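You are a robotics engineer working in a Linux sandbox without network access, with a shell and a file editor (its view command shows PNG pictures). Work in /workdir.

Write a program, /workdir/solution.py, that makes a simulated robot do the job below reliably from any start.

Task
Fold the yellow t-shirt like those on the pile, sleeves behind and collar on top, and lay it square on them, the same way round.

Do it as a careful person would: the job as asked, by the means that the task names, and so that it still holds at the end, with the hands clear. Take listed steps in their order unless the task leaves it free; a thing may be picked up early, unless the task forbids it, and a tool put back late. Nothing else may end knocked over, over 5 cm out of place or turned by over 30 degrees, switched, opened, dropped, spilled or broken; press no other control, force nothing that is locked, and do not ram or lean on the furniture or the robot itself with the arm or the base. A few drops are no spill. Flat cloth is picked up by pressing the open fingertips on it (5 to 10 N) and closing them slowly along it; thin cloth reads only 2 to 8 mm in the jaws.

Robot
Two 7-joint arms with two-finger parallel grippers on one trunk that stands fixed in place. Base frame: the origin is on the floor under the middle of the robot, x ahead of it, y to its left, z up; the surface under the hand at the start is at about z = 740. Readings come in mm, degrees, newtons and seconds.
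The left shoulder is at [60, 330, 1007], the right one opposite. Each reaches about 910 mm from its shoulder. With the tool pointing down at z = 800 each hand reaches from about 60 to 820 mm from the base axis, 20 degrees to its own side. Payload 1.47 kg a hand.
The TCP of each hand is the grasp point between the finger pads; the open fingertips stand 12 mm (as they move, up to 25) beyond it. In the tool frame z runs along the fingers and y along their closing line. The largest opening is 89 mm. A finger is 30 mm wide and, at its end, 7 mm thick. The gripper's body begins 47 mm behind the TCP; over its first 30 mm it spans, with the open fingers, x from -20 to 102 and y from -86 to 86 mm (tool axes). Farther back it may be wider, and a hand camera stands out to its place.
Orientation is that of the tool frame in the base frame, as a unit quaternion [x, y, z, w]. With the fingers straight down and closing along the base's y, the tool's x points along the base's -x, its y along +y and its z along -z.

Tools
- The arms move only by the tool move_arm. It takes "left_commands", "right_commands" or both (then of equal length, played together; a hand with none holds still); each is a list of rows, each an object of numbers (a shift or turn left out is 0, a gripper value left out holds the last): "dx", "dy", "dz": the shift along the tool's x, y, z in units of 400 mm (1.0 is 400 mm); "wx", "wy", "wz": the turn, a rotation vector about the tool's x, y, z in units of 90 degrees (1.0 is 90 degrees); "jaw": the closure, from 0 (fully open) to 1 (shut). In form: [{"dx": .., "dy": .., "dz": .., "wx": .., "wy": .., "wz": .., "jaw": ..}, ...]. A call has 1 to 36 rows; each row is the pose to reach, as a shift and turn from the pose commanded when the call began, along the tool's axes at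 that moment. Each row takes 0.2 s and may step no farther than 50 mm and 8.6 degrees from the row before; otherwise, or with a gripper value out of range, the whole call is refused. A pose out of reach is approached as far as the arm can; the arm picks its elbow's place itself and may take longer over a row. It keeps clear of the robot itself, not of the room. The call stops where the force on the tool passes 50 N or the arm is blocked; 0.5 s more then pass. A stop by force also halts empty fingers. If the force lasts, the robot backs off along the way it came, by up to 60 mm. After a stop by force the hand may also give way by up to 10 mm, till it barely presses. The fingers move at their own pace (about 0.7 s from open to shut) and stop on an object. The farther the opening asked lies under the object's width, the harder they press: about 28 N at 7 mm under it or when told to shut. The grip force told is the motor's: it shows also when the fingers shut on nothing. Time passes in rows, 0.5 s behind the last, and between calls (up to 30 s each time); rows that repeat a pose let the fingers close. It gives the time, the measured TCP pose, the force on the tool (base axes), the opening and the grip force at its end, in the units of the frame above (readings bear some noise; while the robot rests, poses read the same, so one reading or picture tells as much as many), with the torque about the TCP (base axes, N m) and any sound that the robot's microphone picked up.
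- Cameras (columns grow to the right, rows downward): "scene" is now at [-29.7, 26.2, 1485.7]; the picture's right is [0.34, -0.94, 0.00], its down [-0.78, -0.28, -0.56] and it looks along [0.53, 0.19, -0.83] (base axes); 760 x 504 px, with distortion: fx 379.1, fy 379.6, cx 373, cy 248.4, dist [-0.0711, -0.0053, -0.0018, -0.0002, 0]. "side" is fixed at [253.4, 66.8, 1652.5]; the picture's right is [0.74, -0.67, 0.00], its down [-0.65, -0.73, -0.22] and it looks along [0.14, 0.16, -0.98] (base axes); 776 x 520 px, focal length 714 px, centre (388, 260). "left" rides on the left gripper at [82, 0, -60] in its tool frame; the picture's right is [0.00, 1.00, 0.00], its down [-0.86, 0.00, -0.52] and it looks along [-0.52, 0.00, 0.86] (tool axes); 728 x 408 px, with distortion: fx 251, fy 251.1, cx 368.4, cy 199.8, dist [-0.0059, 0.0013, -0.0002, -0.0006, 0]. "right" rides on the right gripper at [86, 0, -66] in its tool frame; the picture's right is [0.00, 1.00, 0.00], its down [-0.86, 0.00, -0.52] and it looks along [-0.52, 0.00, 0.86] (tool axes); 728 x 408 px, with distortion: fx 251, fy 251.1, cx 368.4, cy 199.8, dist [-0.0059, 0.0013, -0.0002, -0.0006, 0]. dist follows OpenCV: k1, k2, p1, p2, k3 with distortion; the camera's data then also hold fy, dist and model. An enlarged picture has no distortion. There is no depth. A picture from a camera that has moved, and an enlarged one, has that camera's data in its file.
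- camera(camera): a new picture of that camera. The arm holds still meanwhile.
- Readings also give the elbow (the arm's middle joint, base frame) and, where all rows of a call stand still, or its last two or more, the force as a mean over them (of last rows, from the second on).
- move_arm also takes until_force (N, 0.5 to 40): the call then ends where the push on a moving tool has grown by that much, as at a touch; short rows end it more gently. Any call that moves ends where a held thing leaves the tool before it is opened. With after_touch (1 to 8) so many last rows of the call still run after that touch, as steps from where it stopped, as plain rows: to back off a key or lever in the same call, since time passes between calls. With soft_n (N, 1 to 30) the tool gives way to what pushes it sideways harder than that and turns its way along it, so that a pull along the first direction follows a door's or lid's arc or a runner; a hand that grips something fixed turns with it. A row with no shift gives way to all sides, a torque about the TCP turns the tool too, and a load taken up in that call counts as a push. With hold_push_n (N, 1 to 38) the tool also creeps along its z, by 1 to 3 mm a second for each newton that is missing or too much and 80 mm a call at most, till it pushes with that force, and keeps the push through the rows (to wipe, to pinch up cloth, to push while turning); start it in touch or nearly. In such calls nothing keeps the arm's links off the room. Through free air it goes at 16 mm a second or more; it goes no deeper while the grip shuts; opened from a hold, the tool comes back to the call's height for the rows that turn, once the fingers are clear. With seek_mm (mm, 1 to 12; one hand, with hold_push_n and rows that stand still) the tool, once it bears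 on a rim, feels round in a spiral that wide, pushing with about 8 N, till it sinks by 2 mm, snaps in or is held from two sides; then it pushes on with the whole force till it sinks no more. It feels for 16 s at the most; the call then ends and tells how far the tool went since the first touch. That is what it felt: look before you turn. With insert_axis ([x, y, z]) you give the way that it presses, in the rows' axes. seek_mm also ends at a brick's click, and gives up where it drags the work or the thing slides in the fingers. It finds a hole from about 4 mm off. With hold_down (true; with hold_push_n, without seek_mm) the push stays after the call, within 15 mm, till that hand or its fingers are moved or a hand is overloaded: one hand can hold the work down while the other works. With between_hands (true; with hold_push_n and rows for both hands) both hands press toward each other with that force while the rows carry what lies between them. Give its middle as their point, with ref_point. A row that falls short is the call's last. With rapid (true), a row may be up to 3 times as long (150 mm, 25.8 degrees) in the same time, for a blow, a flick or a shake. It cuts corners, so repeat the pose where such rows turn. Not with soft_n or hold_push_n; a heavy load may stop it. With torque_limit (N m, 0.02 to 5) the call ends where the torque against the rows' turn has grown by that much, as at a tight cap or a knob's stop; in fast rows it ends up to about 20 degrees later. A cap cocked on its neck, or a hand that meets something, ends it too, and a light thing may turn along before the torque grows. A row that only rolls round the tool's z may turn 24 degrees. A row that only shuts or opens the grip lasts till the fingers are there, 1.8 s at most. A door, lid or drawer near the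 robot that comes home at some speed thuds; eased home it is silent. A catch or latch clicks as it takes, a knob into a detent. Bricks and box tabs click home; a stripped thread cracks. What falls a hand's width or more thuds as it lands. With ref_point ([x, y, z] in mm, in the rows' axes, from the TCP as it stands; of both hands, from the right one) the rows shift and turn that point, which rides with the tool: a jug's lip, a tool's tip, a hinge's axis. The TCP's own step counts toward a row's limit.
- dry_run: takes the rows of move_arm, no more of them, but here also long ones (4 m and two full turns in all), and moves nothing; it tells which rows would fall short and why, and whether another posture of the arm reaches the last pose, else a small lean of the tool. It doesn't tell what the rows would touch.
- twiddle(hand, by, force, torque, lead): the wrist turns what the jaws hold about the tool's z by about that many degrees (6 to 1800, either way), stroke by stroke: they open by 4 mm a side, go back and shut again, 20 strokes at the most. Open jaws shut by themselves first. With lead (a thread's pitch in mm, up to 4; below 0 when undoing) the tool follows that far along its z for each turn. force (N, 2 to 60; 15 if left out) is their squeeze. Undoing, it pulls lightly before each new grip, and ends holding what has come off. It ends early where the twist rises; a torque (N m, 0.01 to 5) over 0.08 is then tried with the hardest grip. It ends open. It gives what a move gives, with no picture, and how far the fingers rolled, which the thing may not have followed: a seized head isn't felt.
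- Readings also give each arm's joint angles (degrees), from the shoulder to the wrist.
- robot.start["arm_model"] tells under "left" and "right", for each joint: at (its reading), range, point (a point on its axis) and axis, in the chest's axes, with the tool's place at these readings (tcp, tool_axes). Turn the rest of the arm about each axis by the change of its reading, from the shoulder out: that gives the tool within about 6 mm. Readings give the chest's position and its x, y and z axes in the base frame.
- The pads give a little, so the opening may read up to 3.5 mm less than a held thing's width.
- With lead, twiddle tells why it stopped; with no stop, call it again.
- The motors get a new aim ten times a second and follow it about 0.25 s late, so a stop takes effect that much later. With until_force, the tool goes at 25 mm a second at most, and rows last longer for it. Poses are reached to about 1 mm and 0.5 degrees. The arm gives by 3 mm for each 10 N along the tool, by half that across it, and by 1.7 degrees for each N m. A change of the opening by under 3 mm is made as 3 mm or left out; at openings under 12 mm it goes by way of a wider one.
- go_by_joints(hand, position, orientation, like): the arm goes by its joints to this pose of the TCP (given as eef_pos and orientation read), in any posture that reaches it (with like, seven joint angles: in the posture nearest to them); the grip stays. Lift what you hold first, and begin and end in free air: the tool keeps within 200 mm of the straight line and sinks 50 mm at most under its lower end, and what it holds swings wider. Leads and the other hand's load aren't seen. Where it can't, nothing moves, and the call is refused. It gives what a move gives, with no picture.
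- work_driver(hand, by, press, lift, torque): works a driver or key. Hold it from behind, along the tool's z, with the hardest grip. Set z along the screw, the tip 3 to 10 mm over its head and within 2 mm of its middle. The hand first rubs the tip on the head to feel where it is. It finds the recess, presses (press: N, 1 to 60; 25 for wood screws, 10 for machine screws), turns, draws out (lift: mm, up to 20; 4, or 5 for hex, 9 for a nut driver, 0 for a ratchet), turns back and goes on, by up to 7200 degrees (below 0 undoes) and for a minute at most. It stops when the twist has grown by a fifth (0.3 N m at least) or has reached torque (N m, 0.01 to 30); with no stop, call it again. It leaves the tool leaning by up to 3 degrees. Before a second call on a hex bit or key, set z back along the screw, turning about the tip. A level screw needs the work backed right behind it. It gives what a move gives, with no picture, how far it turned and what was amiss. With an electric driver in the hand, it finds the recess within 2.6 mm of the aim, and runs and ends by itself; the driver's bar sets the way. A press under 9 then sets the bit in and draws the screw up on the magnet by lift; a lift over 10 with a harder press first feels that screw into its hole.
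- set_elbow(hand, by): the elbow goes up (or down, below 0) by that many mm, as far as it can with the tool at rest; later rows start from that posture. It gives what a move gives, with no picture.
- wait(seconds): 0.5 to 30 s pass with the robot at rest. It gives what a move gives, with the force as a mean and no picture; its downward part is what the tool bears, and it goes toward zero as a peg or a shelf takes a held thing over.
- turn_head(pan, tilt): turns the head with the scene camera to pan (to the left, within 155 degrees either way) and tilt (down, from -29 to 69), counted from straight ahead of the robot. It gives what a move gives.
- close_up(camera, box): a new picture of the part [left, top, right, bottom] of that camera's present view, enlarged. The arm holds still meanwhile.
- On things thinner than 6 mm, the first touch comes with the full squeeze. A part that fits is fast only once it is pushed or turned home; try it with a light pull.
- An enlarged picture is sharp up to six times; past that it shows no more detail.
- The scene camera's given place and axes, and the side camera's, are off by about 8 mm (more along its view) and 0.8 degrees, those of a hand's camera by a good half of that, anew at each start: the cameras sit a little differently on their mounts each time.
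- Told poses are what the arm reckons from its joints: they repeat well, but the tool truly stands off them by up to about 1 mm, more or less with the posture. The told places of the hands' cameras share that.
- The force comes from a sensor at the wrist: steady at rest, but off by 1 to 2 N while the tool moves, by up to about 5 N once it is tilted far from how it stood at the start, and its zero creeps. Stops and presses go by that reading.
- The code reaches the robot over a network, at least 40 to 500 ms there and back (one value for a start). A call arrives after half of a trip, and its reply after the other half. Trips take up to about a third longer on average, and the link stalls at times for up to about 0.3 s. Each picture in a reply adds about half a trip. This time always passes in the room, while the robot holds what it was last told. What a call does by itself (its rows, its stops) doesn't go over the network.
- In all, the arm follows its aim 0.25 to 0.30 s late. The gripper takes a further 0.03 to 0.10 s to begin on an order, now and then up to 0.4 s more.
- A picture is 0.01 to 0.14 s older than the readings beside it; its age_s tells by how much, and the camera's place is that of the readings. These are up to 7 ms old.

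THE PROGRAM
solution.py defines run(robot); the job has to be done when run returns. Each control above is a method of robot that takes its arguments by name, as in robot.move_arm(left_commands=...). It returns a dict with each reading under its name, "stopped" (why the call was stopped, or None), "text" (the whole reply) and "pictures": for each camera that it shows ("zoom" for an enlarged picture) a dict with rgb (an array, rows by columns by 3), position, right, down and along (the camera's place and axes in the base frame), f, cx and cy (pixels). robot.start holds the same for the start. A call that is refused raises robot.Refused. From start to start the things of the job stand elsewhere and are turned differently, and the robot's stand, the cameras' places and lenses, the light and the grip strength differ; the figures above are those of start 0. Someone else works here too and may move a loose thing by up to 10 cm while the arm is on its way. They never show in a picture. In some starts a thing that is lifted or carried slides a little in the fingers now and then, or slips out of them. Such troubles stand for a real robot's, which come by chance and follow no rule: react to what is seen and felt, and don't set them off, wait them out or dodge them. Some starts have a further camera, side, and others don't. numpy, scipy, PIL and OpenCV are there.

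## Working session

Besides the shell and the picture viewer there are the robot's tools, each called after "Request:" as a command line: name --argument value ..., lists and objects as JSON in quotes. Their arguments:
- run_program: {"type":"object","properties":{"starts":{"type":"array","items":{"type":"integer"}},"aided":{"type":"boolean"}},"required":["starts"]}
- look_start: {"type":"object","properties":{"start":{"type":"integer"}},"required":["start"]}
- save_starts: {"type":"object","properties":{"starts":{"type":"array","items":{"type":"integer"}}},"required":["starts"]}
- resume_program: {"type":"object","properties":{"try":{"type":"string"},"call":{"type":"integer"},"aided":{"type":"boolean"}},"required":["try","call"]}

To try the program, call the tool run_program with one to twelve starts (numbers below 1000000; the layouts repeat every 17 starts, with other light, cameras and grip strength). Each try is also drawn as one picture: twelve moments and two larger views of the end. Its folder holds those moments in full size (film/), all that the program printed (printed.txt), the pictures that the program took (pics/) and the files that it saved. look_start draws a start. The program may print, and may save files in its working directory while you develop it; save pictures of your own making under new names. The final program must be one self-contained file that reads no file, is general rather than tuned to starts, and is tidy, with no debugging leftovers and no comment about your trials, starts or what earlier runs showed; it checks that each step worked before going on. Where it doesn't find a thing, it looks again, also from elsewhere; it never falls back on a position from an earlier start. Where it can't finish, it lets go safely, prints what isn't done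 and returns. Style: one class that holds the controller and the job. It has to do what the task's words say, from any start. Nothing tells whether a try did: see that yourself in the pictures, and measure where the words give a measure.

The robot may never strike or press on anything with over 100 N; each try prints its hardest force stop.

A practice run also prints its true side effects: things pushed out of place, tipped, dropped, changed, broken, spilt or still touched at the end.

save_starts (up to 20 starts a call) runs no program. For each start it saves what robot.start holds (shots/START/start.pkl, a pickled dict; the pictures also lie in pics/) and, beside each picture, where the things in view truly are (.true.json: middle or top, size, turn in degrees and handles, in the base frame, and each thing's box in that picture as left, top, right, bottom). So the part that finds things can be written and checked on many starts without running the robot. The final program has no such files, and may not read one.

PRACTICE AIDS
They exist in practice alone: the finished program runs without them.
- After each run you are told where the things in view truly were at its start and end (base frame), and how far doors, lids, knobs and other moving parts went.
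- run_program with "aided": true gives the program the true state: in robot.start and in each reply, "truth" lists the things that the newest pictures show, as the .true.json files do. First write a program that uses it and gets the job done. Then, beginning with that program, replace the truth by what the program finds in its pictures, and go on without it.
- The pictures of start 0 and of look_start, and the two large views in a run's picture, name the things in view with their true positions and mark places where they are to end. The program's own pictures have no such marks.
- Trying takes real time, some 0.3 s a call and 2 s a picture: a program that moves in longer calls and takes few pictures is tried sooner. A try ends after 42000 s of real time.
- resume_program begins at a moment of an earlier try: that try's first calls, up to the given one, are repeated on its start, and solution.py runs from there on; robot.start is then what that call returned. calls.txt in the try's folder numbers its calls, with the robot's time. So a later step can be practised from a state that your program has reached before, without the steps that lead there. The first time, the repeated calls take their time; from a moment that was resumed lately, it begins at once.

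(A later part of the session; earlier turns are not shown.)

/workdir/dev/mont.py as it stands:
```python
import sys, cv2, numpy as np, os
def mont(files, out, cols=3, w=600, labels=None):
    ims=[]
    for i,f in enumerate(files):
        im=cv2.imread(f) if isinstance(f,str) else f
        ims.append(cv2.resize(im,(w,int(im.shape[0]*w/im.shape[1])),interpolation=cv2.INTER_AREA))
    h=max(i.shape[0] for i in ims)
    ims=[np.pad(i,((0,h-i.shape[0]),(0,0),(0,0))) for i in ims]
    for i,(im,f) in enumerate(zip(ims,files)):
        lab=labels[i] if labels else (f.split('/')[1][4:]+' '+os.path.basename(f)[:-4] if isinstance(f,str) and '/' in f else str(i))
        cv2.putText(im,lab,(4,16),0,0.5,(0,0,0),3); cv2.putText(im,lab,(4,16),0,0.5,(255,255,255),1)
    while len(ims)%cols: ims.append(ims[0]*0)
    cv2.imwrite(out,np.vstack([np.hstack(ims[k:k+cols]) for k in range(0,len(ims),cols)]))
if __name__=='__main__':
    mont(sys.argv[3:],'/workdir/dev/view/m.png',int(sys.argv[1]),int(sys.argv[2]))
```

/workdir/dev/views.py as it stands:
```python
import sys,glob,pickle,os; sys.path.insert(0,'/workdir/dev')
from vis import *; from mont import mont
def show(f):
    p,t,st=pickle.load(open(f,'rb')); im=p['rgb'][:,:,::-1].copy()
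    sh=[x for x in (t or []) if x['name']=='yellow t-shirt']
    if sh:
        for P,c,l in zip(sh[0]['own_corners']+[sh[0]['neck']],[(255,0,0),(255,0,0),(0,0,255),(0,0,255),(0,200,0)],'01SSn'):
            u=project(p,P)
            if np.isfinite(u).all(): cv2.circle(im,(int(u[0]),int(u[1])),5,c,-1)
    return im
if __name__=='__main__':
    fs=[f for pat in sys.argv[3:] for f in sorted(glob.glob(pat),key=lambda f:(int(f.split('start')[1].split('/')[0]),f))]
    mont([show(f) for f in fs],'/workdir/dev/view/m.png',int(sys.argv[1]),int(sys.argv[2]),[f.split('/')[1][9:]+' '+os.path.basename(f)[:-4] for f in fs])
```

View /workdir/dev/view/m.png

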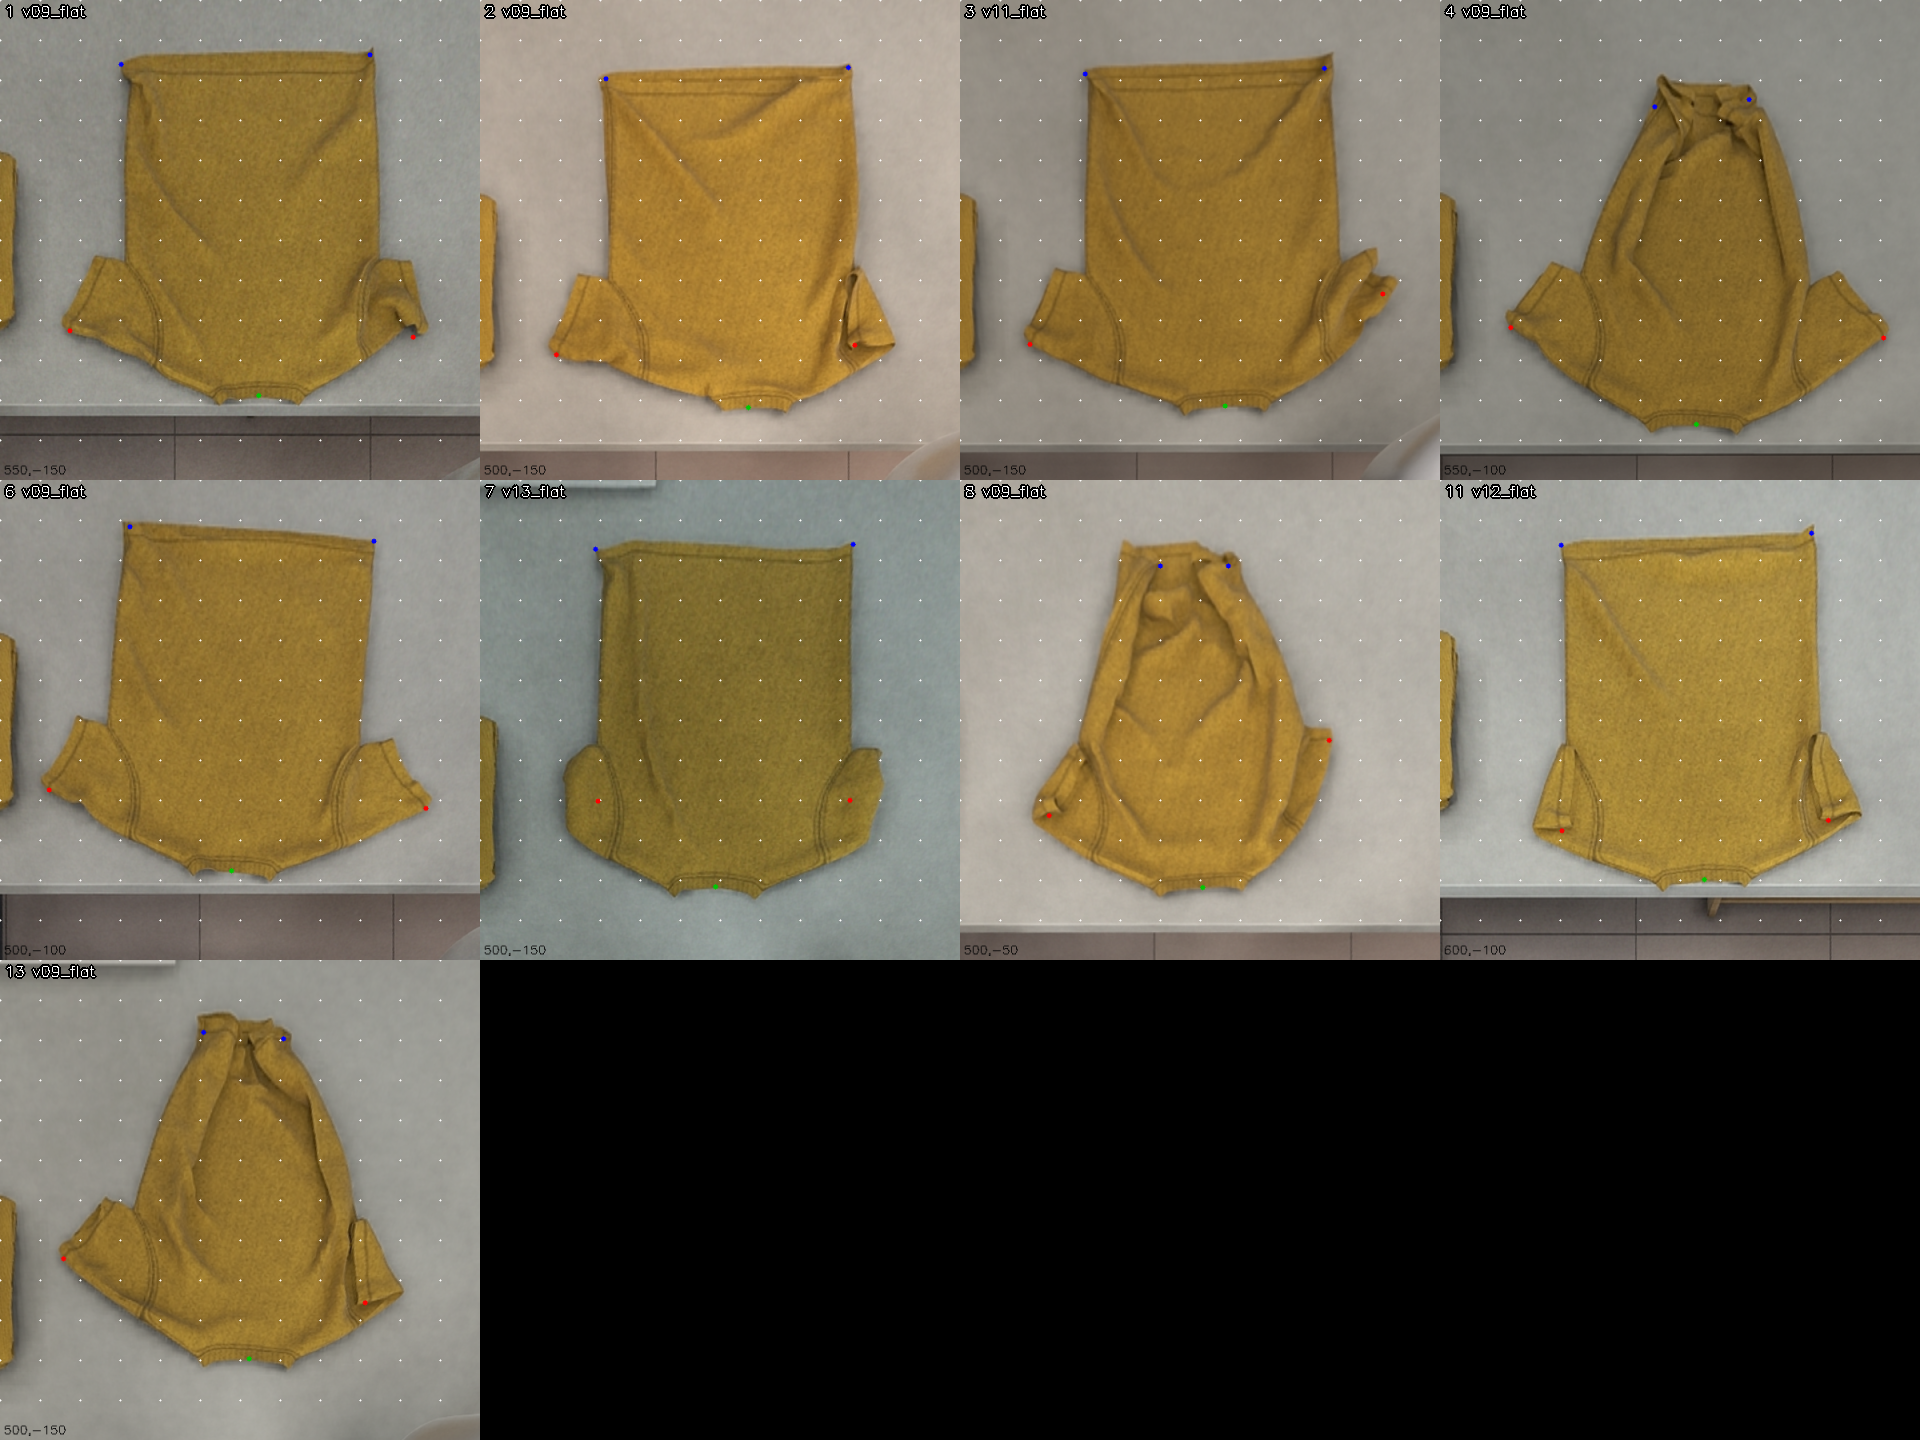

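```bash
cd /workdir && python3 dev/tops.py 4 480 300 'runs/012_start[123467]/v*_side_*.pkl' 'runs/012_start11/v*_side_*.pkl'; for s in 7 2 6 1 3 11 8; do echo == $s; sed -n '/view .* flat/,$p' runs/012_start$s/log.txt | grep -E "pinch|gap [0-9.]+ [12][0-9]\.|Error|view" | sed -E 's/np.float64//g; s/array//g; s/ q \[.*//; s/^ +//' | cut -c1-110 | head -24 | tr '\n' ';'; echo; done
```

```text
== 7
view 13 flat;pinch {'left': (([441.,  35.]), -27, ([-3., -5.]))};l [442.6  31.7   3.8] F [0.3, -1.6, 6.3] gap 4.0 27.9;pinched {'left': (3.2)};l [ 435.7 -145.5    9.6] F [0.4, -0.1, 2.0] gap 4.0 27.5;pinch {'left': (([698.,  -6.]), -2, ([ 5., -6.]))};l [699.2  -5.1   1.9] F [0.9, 2.3, 6.9] gap 0.0 22.8;pinched {'left': (0.1)};view 14 side_left;pinch {'right': (([ 445., -344.]), 383, ([-2.,  6.]))};r [ 446.  -342.5    2.1] F [0.2, 1.0, 6.8] gap 3.6 25.5;pinched {'right': (1.6)};r [ 451.4 -150.3   15.8] F [-0.3, -0.1, 1.2] gap 3.2 25.0;pinch {'right': (([ 688., -308.]), 358, ([0., 6.]))};r [ 687.7 -307.1   -0.7] F [-1.3, -2.0, 7.0] gap 0.0 21.5;pinched {'right': (-1.2)};view 15 side_right;pinch {'left': (([696., -44.]), -2, ([ 10., -10.])), 'right': (([ 706., -252.]), 358, ([ 0., 10.]))};l [701.1 -48.3   5.6] F [-0.2, 0.4, 7.2] gap 2.0 28.2;r [ 709.1 -248.1    2.8] F [0.2, -0.9, 6.6] gap 3.6 28.0;pinched {'left': (2.4), 'right': (1.8)};l [354.3 -38.4  20.6] F [0.2, -0.1, 0.1] gap 2.0 27.2;r [ 334.4 -236.3   20.3] F [0.2, -0.3, 0.9] gap 3.6 27.5;view 16 half;
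== 2
view 9 flat;pinch {'left': (([407.,  41.]), -22, ([-2., -6.]))};pinched {'left': (1.1)};l [ 421.1 -195.5    8.1] F [-0.3, 0.0, 1.1] gap 2.3 27.8;pinch {'left': (([683.,  -8.]), 3, ([ 5., -6.]))};l [685.3  -7.9   1.4] F [-1.1, 2.8, 7.0] gap 0.0 22.8;pinched {'left': (-0.2)};view 10 side_left;pinch {'right': (([ 440., -333.]), 388, ([-3.,  5.]))};pinched {'right': (2.5)};pinch {'right': (([ 692., -308.]), 363, ([-0.,  6.]))};r [ 694.3 -306.1    1. ] F [0.1, 0.1, 6.7] gap 1.6 28.0;pinched {'right': (0.4)};r [ 687.4 -198.3    8.6] F [0.0, -0.4, 0.4] gap 1.6 28.4;view 11 side_right;pinch {'left': (([ 320., -125.]), -87, ([  7., -10.])), 'right': (([ 316., -264.]), -87, ([ 5., 10.]))};l [ 323.7 -129.4    4. ] F [-0.2, -0.1, 6.6] gap 0.8 28.1;r [ 318.2 -261.     3.5] F [-1.1, -0.6, 8.2] gap 2.3 27.8;pinched {'left': (1.2), 'right': (1.5)};l [ 705.9 -104.1   21.5] F [0.0, -0.2, 0.3] gap 0.5 28.1;r [ 726.5 -235.6   21.1] F [-0.3, 0.0, 0.4] gap 2.3 27.7;view 12 half;pinch {'left': (([710., -86.]), -87, ([-11., -11.])), 'right': (([ 734., -242.]), -87, ([-13.,   9.]))};l [713.9 -94.7   9.9] F [-0.3, 0.5, 2.0] gap 0.0 17.2;
== 6
view 9 flat;pinch {'left': (([458., 119.]), -29, ([-3., -5.]))};pinched {'left': (1.2)};pinch {'left': (([722.,  40.]), -4, ([10., -7.]))};l [725.3  41.1   2.9] F [0.6, 3.0, 6.3] gap 0.0 22.8;pinched {'left': (0.1)};view 10 side_left;pinch {'right': (([ 408., -328.]), 381, ([-2.,  6.]))};pinched {'right': (1.1)};pinch {'right': (([ 699., -260.]), 356, ([0., 6.]))};r [ 701.5 -256.8    1.6] F [0.0, 0.6, 7.0] gap 1.6 27.7;pinched {'right': (1.0)};r [ 706.3 -149.4    7.6] F [0.4, 0.1, -0.1] gap 1.6 27.9;view 11 side_right;pinch {'left': (([724., -12.]), -4, ([  9., -11.])), 'right': (([ 695., -192.]), 356, ([ 1., 10.]))};l [728.4 -16.    6.1] F [-1.0, 0.8,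 5.8] gap 4.3 27.9;pinched {'left': (2.7), 'right': (2.4)};l [370.2  10.5  22.6] F [-0.2, -0.1, 0.6] gap 4.1 28.0;view 12 half;pinch {'left': (([495., -25.]), 86, ([-13.,  -9.])), 'right': (([ 507., -167.]), 86, ([-11.,  11.]))};l [491.3 -29.1   7.3] F [0.4, 1.1, 5.8] gap 0.0 19.0;r [ 502.9 -162.6    4.6] F [0.0, -0.2, 0.3] gap 0.0 20.0;pinched {'left': (4.0), 'right': (1.3)};view 13 placed;
== 1
view 9 flat;pinch {'left': (([482.,  48.]), -24, ([-2., -5.]))};pinched {'left': (0.7)};pinch {'left': (([756., -10.]), 1, ([20., -6.]))};l [760.5 -11.1   4.7] F [-1.8, 1.9, 6.1] gap 0.0 22.5;pinched {'left': (-0.4)};view 10 side_left;pinch {'right': (([ 503., -363.]), 386, ([-3.,  5.]))};pinched {'right': (0.9)};pinch {'right': (([ 758., -312.]), 361, ([5., 6.]))};r [ 760.8 -312.4    1.2] F [-1.0, -1.7, 5.8] gap 0.0 21.1;pinched {'right': (-0.5)};view 11 side_right;pinch {'left': (([766., -78.]), 1, ([ 35., -10.])), 'right': (([ 734., -300.]), 361, ([-0., 10.]))};l [777.7 -82.2  12.5] F [-1.2, 0.5, 3.8] gap 3.2 27.4;r [ 735.2 -296.5    2. ] F [-0.8, -0.2, 7.2] gap 2.4 24.6;pinched {'left': (4.2), 'right': (1.1)};l [394.7 -86.5  27.3] F [-1.1, 0.5, 0.4] gap 3.2 27.8;r [ 440.3 -298.    19.1] F [0.2, -0.1, -0.3] gap 2.4 25.1;view 12 half;pinch {'left': (([ 370., -102.]), -89, ([ 12., -10.])), 'right': (([ 430., -286.]), -89, ([12., 10.]))};l [ 375.6 -106.4   12.3] F [-0.7, 1.7, 7.1] gap 6.5 21.8;r [ 434.9 -282.4    7.6] F [-1.2, -0.6, 5.7] gap 3.5 16.9;pinched {'left': (8.9), 'right': (4.3)};
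== 3
view 11 flat;pinch {'left': (([416.,  47.]), -23, ([-2., -6.]))};pinched {'left': (1.5)};pinch {'left': (([688., -16.]), 2, ([ 5., -6.]))};l [689.8 -14.2   1.8] F [1.7, 2.7, 5.8] gap 0.0 17.1;pinched {'left': (0.1)};view 12 side_left;pinch {'right': (([ 458., -377.]), 387, ([-3.,  5.]))};pinched {'right': (3.7)};r [ 448.3 -149.2   14.9] F [0.1, -0.4, -0.4] gap 2.0 20.6;pinch {'right': (([ 703., -310.]), 362, ([-0.,  6.]))};r [ 704.8 -310.     0.5] F [-1.6, -2.9, 6.9] gap 0.0 16.8;pinched {'right': (-0.1)};view 13 side_right;pinch {'left': (([705., -72.]), 2, ([15., -9.])), 'right': (([ 699., -256.]), 362, ([-0., 10.]))};l [711.9 -77.2   6.9] F [0.3, 0.9, 6.4] gap 4.4 20.8;r [ 700.9 -251.2    5.9] F [-0.1, 1.2, 7.5] gap 5.1 20.8;pinched {'left': (2.6), 'right': (4.9)};l [332.  -90.5  22. ] F [0.8, 0.4, 0.1] gap 4.1 20.9;r [ 355.  -265.3   19.3] F [-0.2, 0.0, 1.7] gap 4.8 21.1;view 14 half;pinch {'left': (([ 461., -109.]), 92, ([-12., -10.])), 'right': (([ 465., -247.]), 92, ([-12.,  10.]))};l [ 458.3 -113.6   13.8] F [0.1, 1.6, 7.9] gap 8.5 19.8;r [ 462.1 -243.4    9.9] F [-1.7, -0.6, 7.0] gap 4.8 21.1;
== 11
view 12 flat;pinch {'left': (([532.,  58.]), -23, ([-2., -6.]))};l [534.4  55.8   3.3] F [0.2, -1.6, 7.1] gap 3.7 28.1;pinched {'left': (2.7)};l [ 538.5 -102.2    8. ] F [0.8, 0.0, 1.4] gap 3.3 28.0;pinch {'left': (([797.,  40.]), 2, ([25., -5.]))};l [803.4  39.    6.6] F [-1.9, 1.8, 6.7] gap 0.0 22.9;pinched {'left': (0.5)};view 13 side_left;pinch {'right': (([ 538., -297.]), 387, ([-3.,  5.]))};pinched {'right': (2.8)};pinch {'right': (([ 808., -264.]), 362, ([15.,  6.]))};r [ 812.6 -261.     5.4] F [-1.3, 0.2, 7.3] gap 0.0 23.1;pinched {'right': (1.5)};view 14 side_right;pinch {'left': (([420., -46.]), -88, ([  6., -10.])), 'right': (([ 402., -185.]), -88, ([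 6., 10.]))};l [423.4 -50.    4.1] F [-0.5, 0.3, 7.0] gap 0.0 23.0;r [ 403.7 -181.5    2.8] F [-2.9, -1.1, 11.0] gap 0.0 22.3;pinched {'left': (1.3), 'right': (0.0)};r [ 330.1 -621.3  260.2] F [0.0, 0.3, 0.1] gap 0.0 23.0;view 15 half;pinch {'left': (([816., -13.]), -88, ([-12., -10.])), 'right': (([ 800., -231.]), -88, ([-12.,  10.]))};l [827.1 -24.3  13.4] F [-0.2, -0.6, 0.3] gap 0.0 21.4;r [ 805.1 -225.9    6.6] F [-0.1, 0.1, 0.5] gap 0.0 21.0;
== 8
view 9 flat;pinch {'left': (([405., 147.]), -20, ([-2., -6.]))};pinched {'left': (3.6)};view 10 side_left;pinch {'right': (([ 480., -208.]), 390, ([-3.,  5.]))};r [ 480.7 -205.8    1.7] F [-0.7, 0.4, 7.3] gap 2.3 28.2;pinched {'right': (1.1)};r [466.  -54.7  14.8] F [-0.4, -0.2, -0.5] gap 2.3 27.9;view 11 side_right;pinch {'left': (([299.,  16.]), -85, ([ 7., -9.])), 'right': (([ 315., -121.]), -85, ([ 5., 10.]))};l [303.2  10.5   3.4] F [-1.8, 0.3, 11.4] gap 0.0 23.5;r [ 318.7 -117.     2.8] F [-1.6, -1.8, 10.4] gap 0.0 23.1;pinched {'left': (0.5), 'right': (0.0)};view 12 half;pinch {'left': (([709.,  48.]), -85, ([-11., -11.])), 'right': (([693., -92.]), -85, ([-13.,   9.]))};pinched {'left': (4.9), 'right': (3.3)};view 13 grip;view 14 hang;view 15 hang;view 16 hang;view 17 placed;
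```

View /workdir/dev/view/m.png

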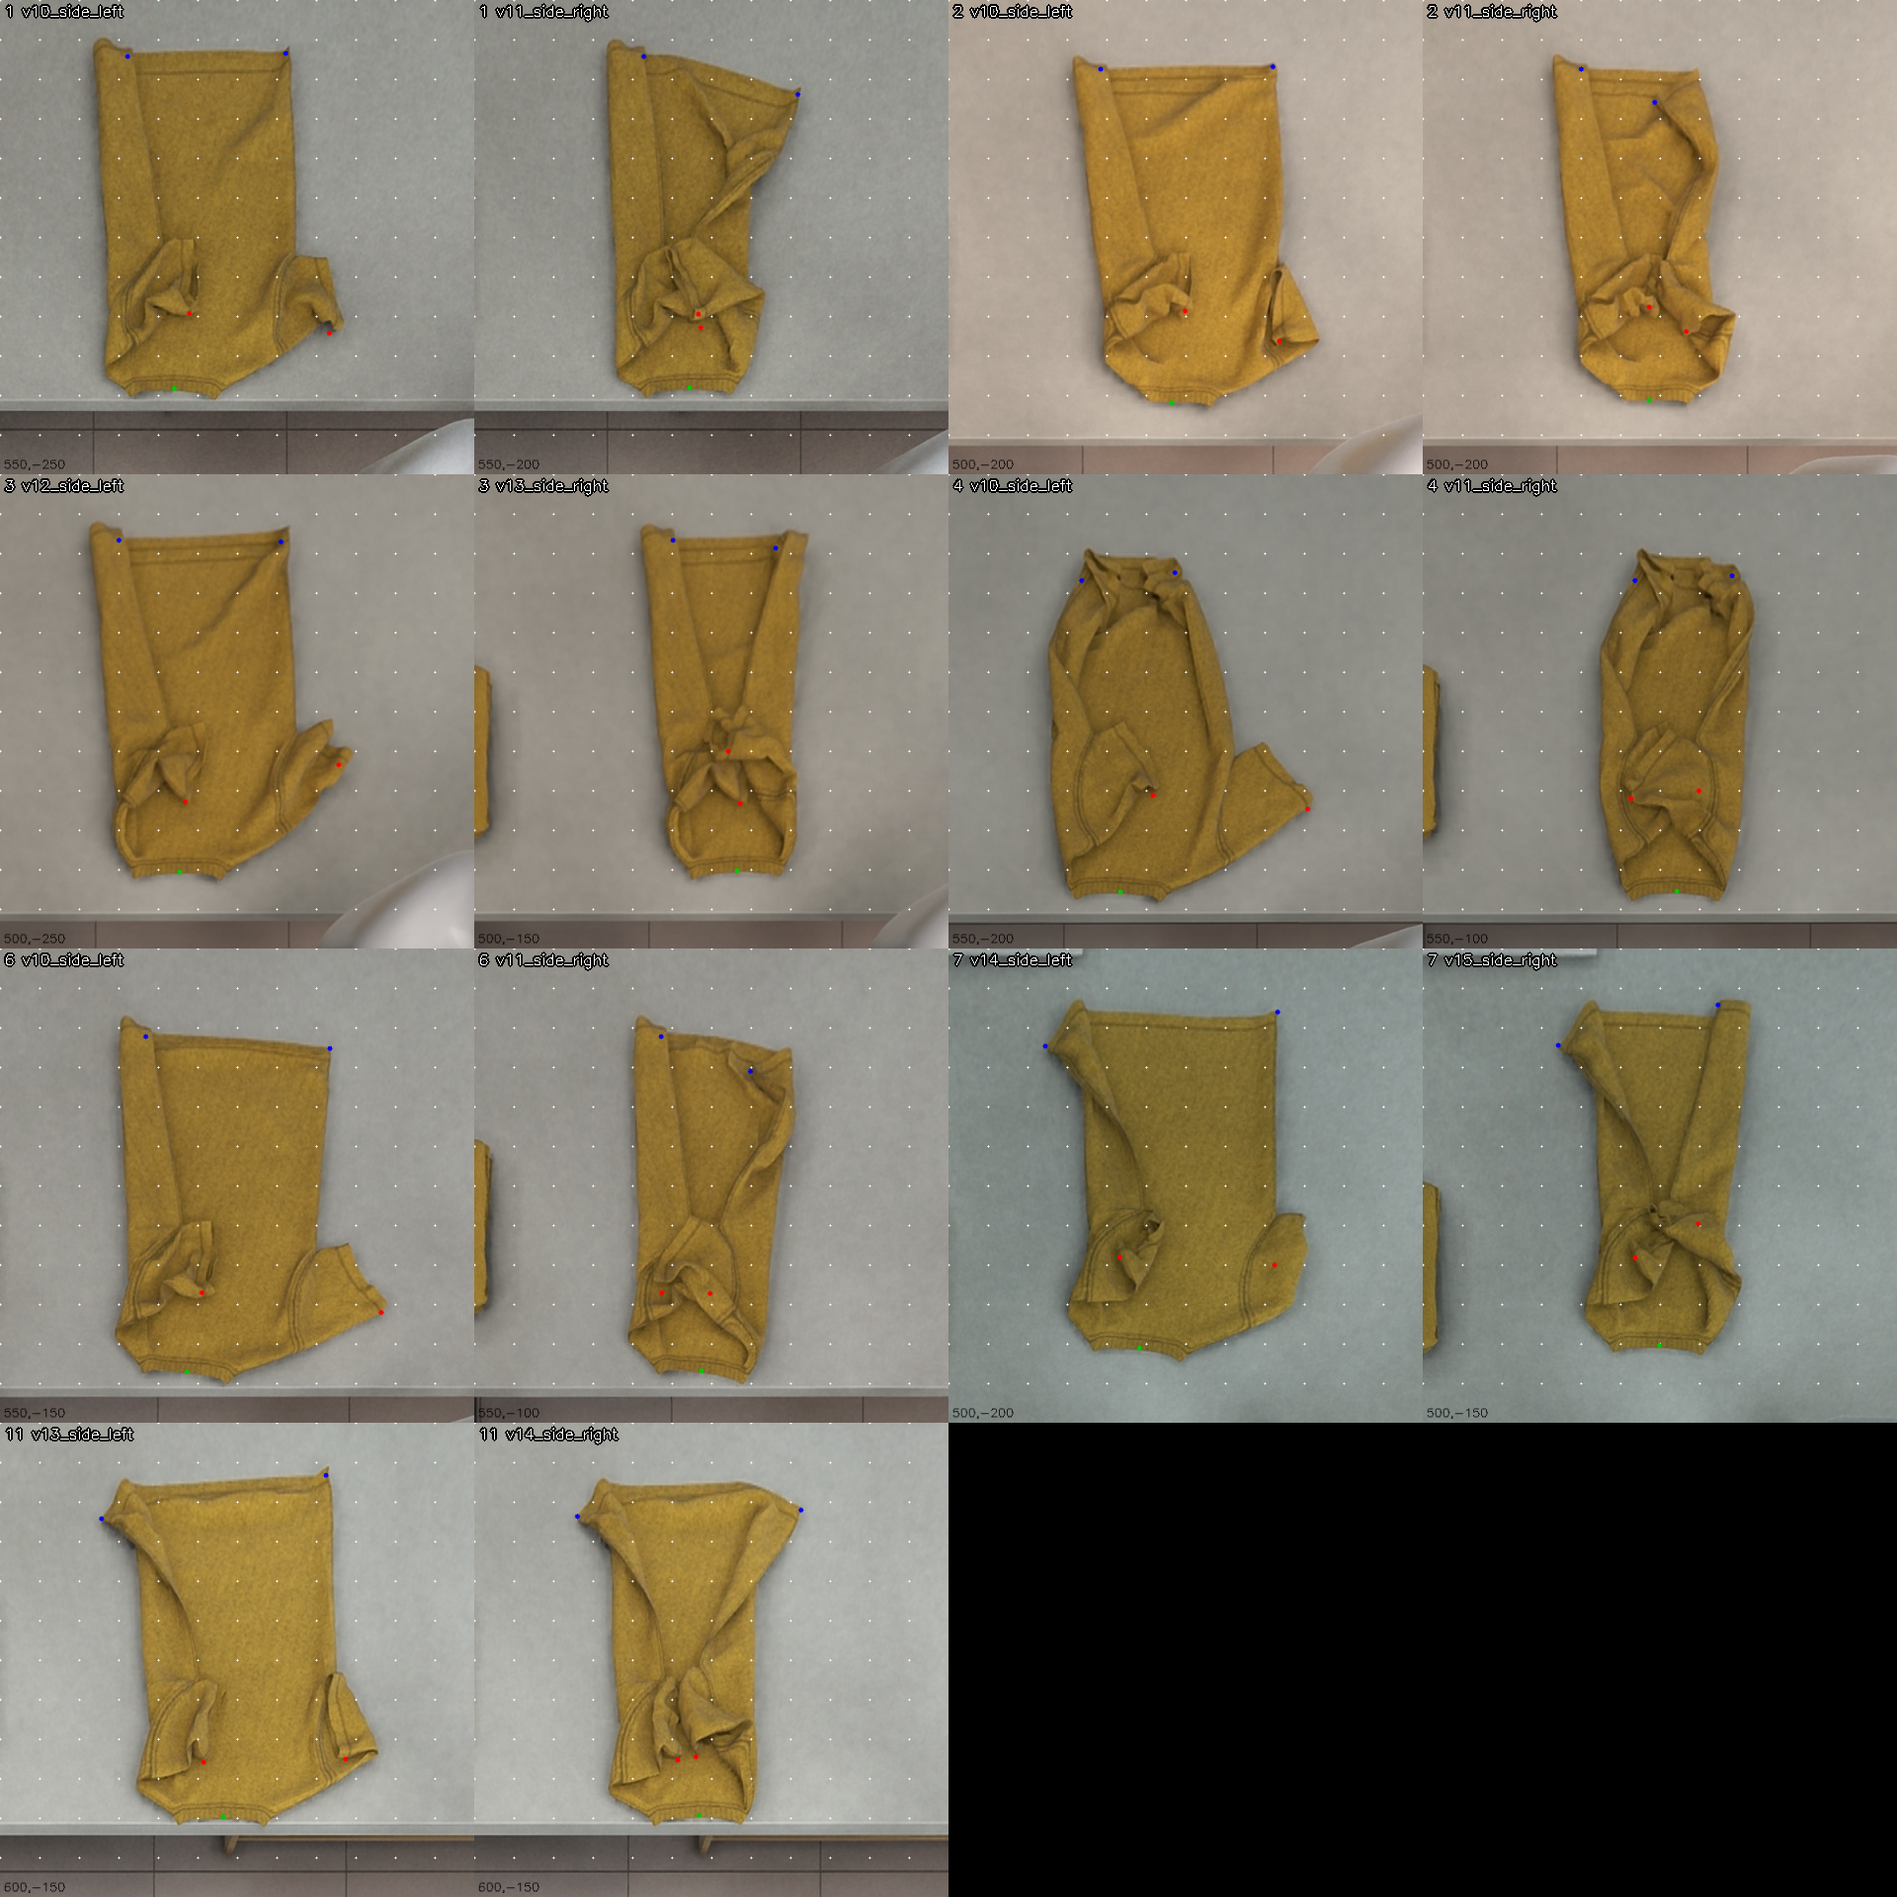

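```bash
cd /workdir && python3 - <<'E'
import sys,glob; sys.path.insert(0,'dev')
import views, tops
from mont import mont
ims=[];ls=[]
for s in (7,3,4):
    d=f'runs/012_start{s}'
    fs=sorted(glob.glob(d+'/v*.pkl')); i=[k for k,f in enumerate(fs) if 'half' in f][0]
    for f in fs[i:]:
        ims.append(tops.show(f,170) if 'half' in f else views.show(f)); ls.append(f'{s} '+f.split('/')[-1][:-4])
mont(ims,'dev/view/m.png',6,330,ls)
E
```

```text
(no output)
```

View /workdir/dev/view/m.png

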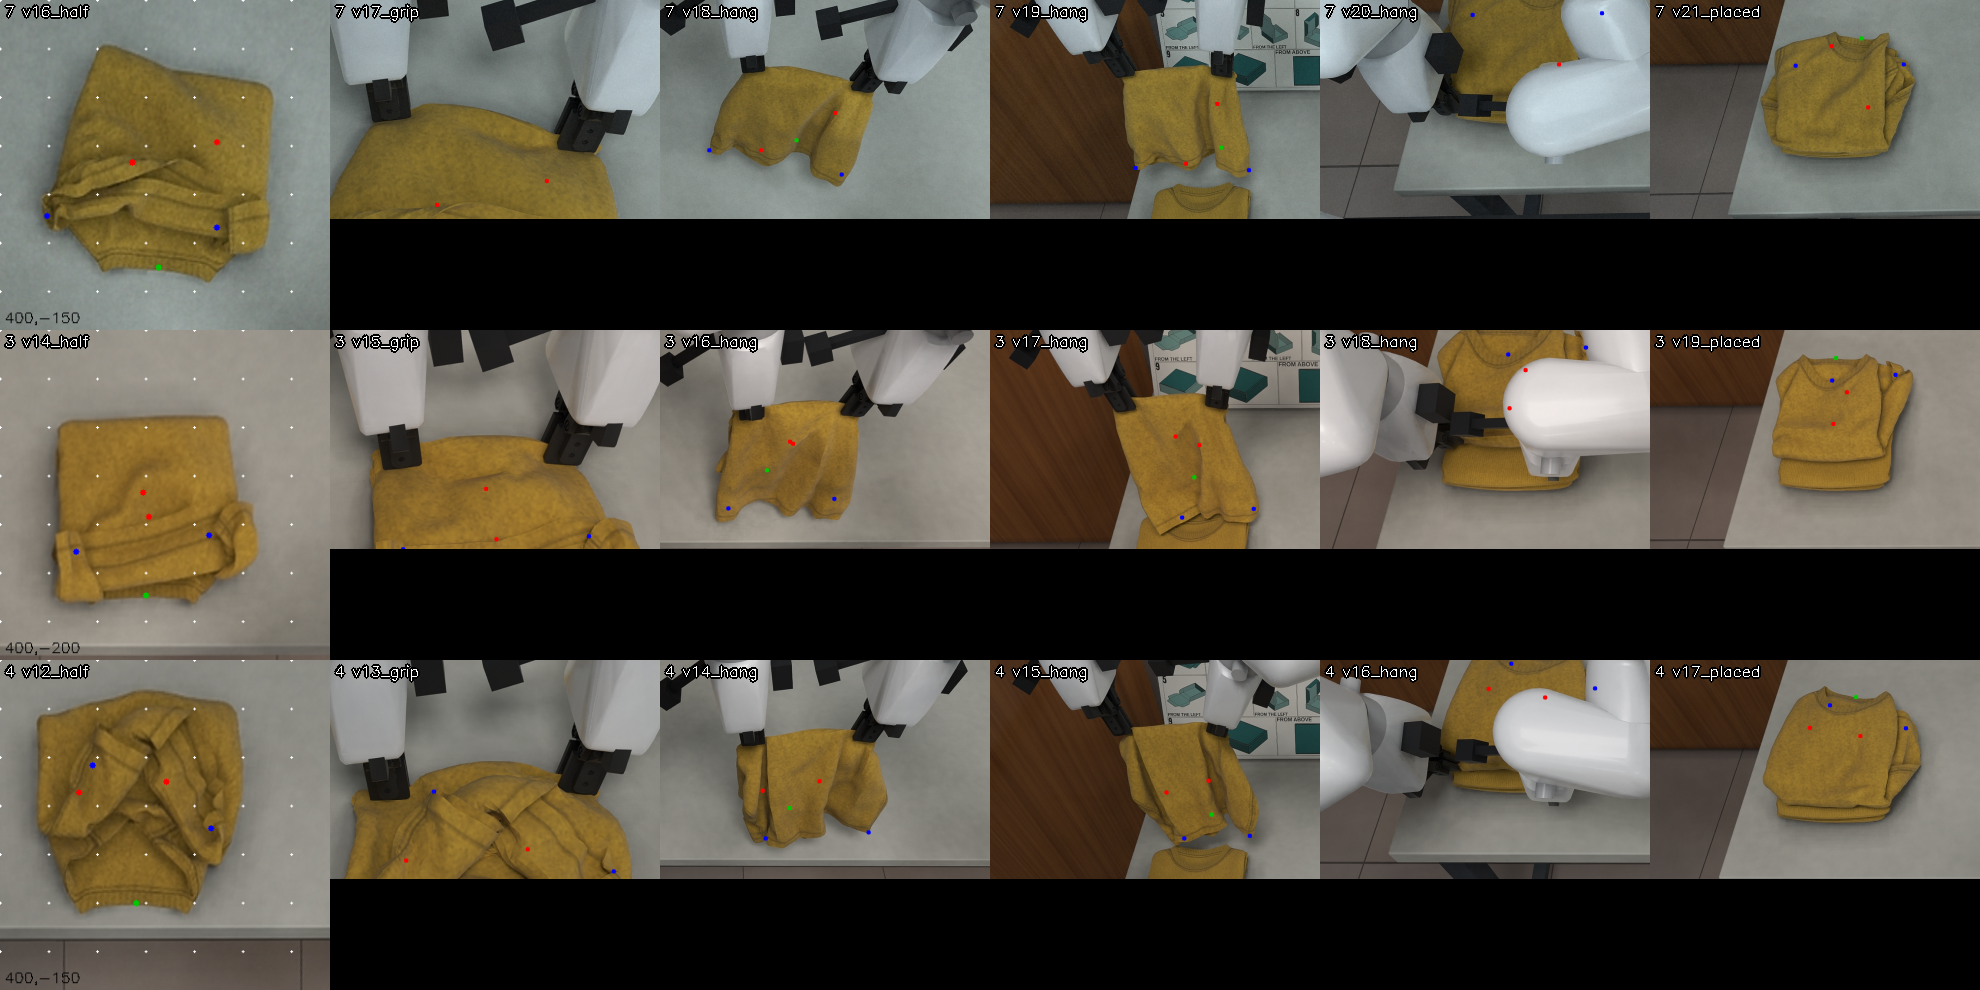

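```bash
cd /workdir && python3 - <<'E'
import sys,glob; sys.path.insert(0,'dev')
import views, tops
from mont import mont
ims=[];ls=[]
for s in (1,8):
    d=f'runs/012_start{s}'
    fs=sorted(glob.glob(d+'/v*.pkl')); i=[k for k,f in enumerate(fs) if 'half' in f][0]
    for f in fs[i:]:
        ims.append(tops.show(f,170) if 'half' in f else views.show(f)); ls.append(f'{s} '+f.split('/')[-1][:-4])
for s in (2,6,11,13):
    f=glob.glob(f'runs/012_start{s}/v*half.pkl')[0]; ims.append(tops.show(f,200)); ls.append(f'{s} half')
mont(ims,'dev/view/m.png',6,330,ls)
E
ls runs/012_start3/film; grep -A12 "view 14 half" runs/012_start3/log.txt | cut -c1-170;  sed -n '/view 15 grip/,$p' runs/012_start3/log.txt | cut -c1-170
```

```text
00_0s.png
01_8s.png
02_16s.png
03_35s.png
04_45s.png
05_57s.png
06_72s.png
07_84s.png
08_97s.png
09_114s.png
10_127s.png
11_144s.png
   view 14 half
   pinch {'left': (array([ 461., -109.]), 92, array([-12., -10.])), 'right': (array([ 465., -247.]), 92, array([-12.,  10.]))}
#69 move_arm rows 8 wall 34/4371 t=127.5
      l [ 459.8 -108.5   30.4] F [0.5, 0.9, -0.8] gap 50.0 0.0 q [28, 38, 18, 96, 6, 49, 130]
      r [ 463.8 -247.7   32.5] F [-0.4, -0.3, 0.2] gap 50.0 0.0 q [-14, 15, 21, 130, 8, 48, -92]
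#70 move_arm rows 10 wall 99/4470 t=130.1
      l [ 458.3 -113.6   13.8] F [0.1, 1.6, 7.9] gap 8.5 19.8 q [28, 40, 17, 96, 6, 47, 129]
      r [ 462.1 -243.4    9.9] F [-1.7, -0.6, 7.0] gap 4.8 21.1 q [-14, 18, 20, 130, 7, 45, -91]
   pinched {'left': np.float64(10.5), 'right': np.float64(6.6)}
   view 15 grip
#72 move_arm rows 10 wall 131/4607 t=133.6
      l [ 332.8 -118.9  236.3] F [0.3, 1.1, -0.7] gap 7.1 17.6 q [36, 3, 21, 110, 5, 59, 146]
      r [ 335.1 -247.   238.1] F [-0.3, -0.6, -0.4] gap 4.4 20.8 q [-12, -41, 16, 145, 21, 76, -97]
   view 15 grip
#72 move_arm rows 10 wall 131/4607 t=133.6
      l [ 332.8 -118.9  236.3] F [0.3, 1.1, -0.7] gap 7.1 17.6 q [36, 3, 21, 110, 5, 59, 146]
      r [ 335.1 -247.   238.1] F [-0.3, -0.6, -0.4] gap 4.4 20.8 q [-12, -41, 16, 145, 21, 76, -97]
   view 16 hang
#74 move_arm rows 16 wall 129/4740 t=137.7
      l [574.4 281.9 240.7] F [0.4, 0.7, -0.7] gap 7.1 17.5 q [8, 7, -8, 102, 12, 70, 86]
      r [574.6 151.4 244.4] F [-0.6, -0.2, -0.2] gap 4.4 20.9 q [19, 42, 37, 62, -18, 69, -40]
   view 17 hang
#76 move_arm rows 12 wall 89/4833 t=140.8
      l [382.8 282.6  59.1] F [1.5, 0.7, 2.2] gap 7.1 18.0 q [13, -21, -6, 171, 19, 15, 78]
      r [381.4 152.7  59.2] F [-0.5, 0.1, -0.2] gap 4.1 20.8 q [39, 23, 21, 120, -58, 27, 17]
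   view 18 hang
#78 move_arm rows 11 wall 46/4882 t=143.9
      l [330.5 500.  258.6] F [0.3, -0.1, 0.0] gap 22.4 0.0 q [6, -36, -29, 135, -17, 78, 5]
      r [ 327.5 -620.   257.9] F [-0.4, -0.3, -0.3] gap 22.1 0.1 q [-12, -19, -31, 124, -10, 73, -19]
   view 19 placed
```

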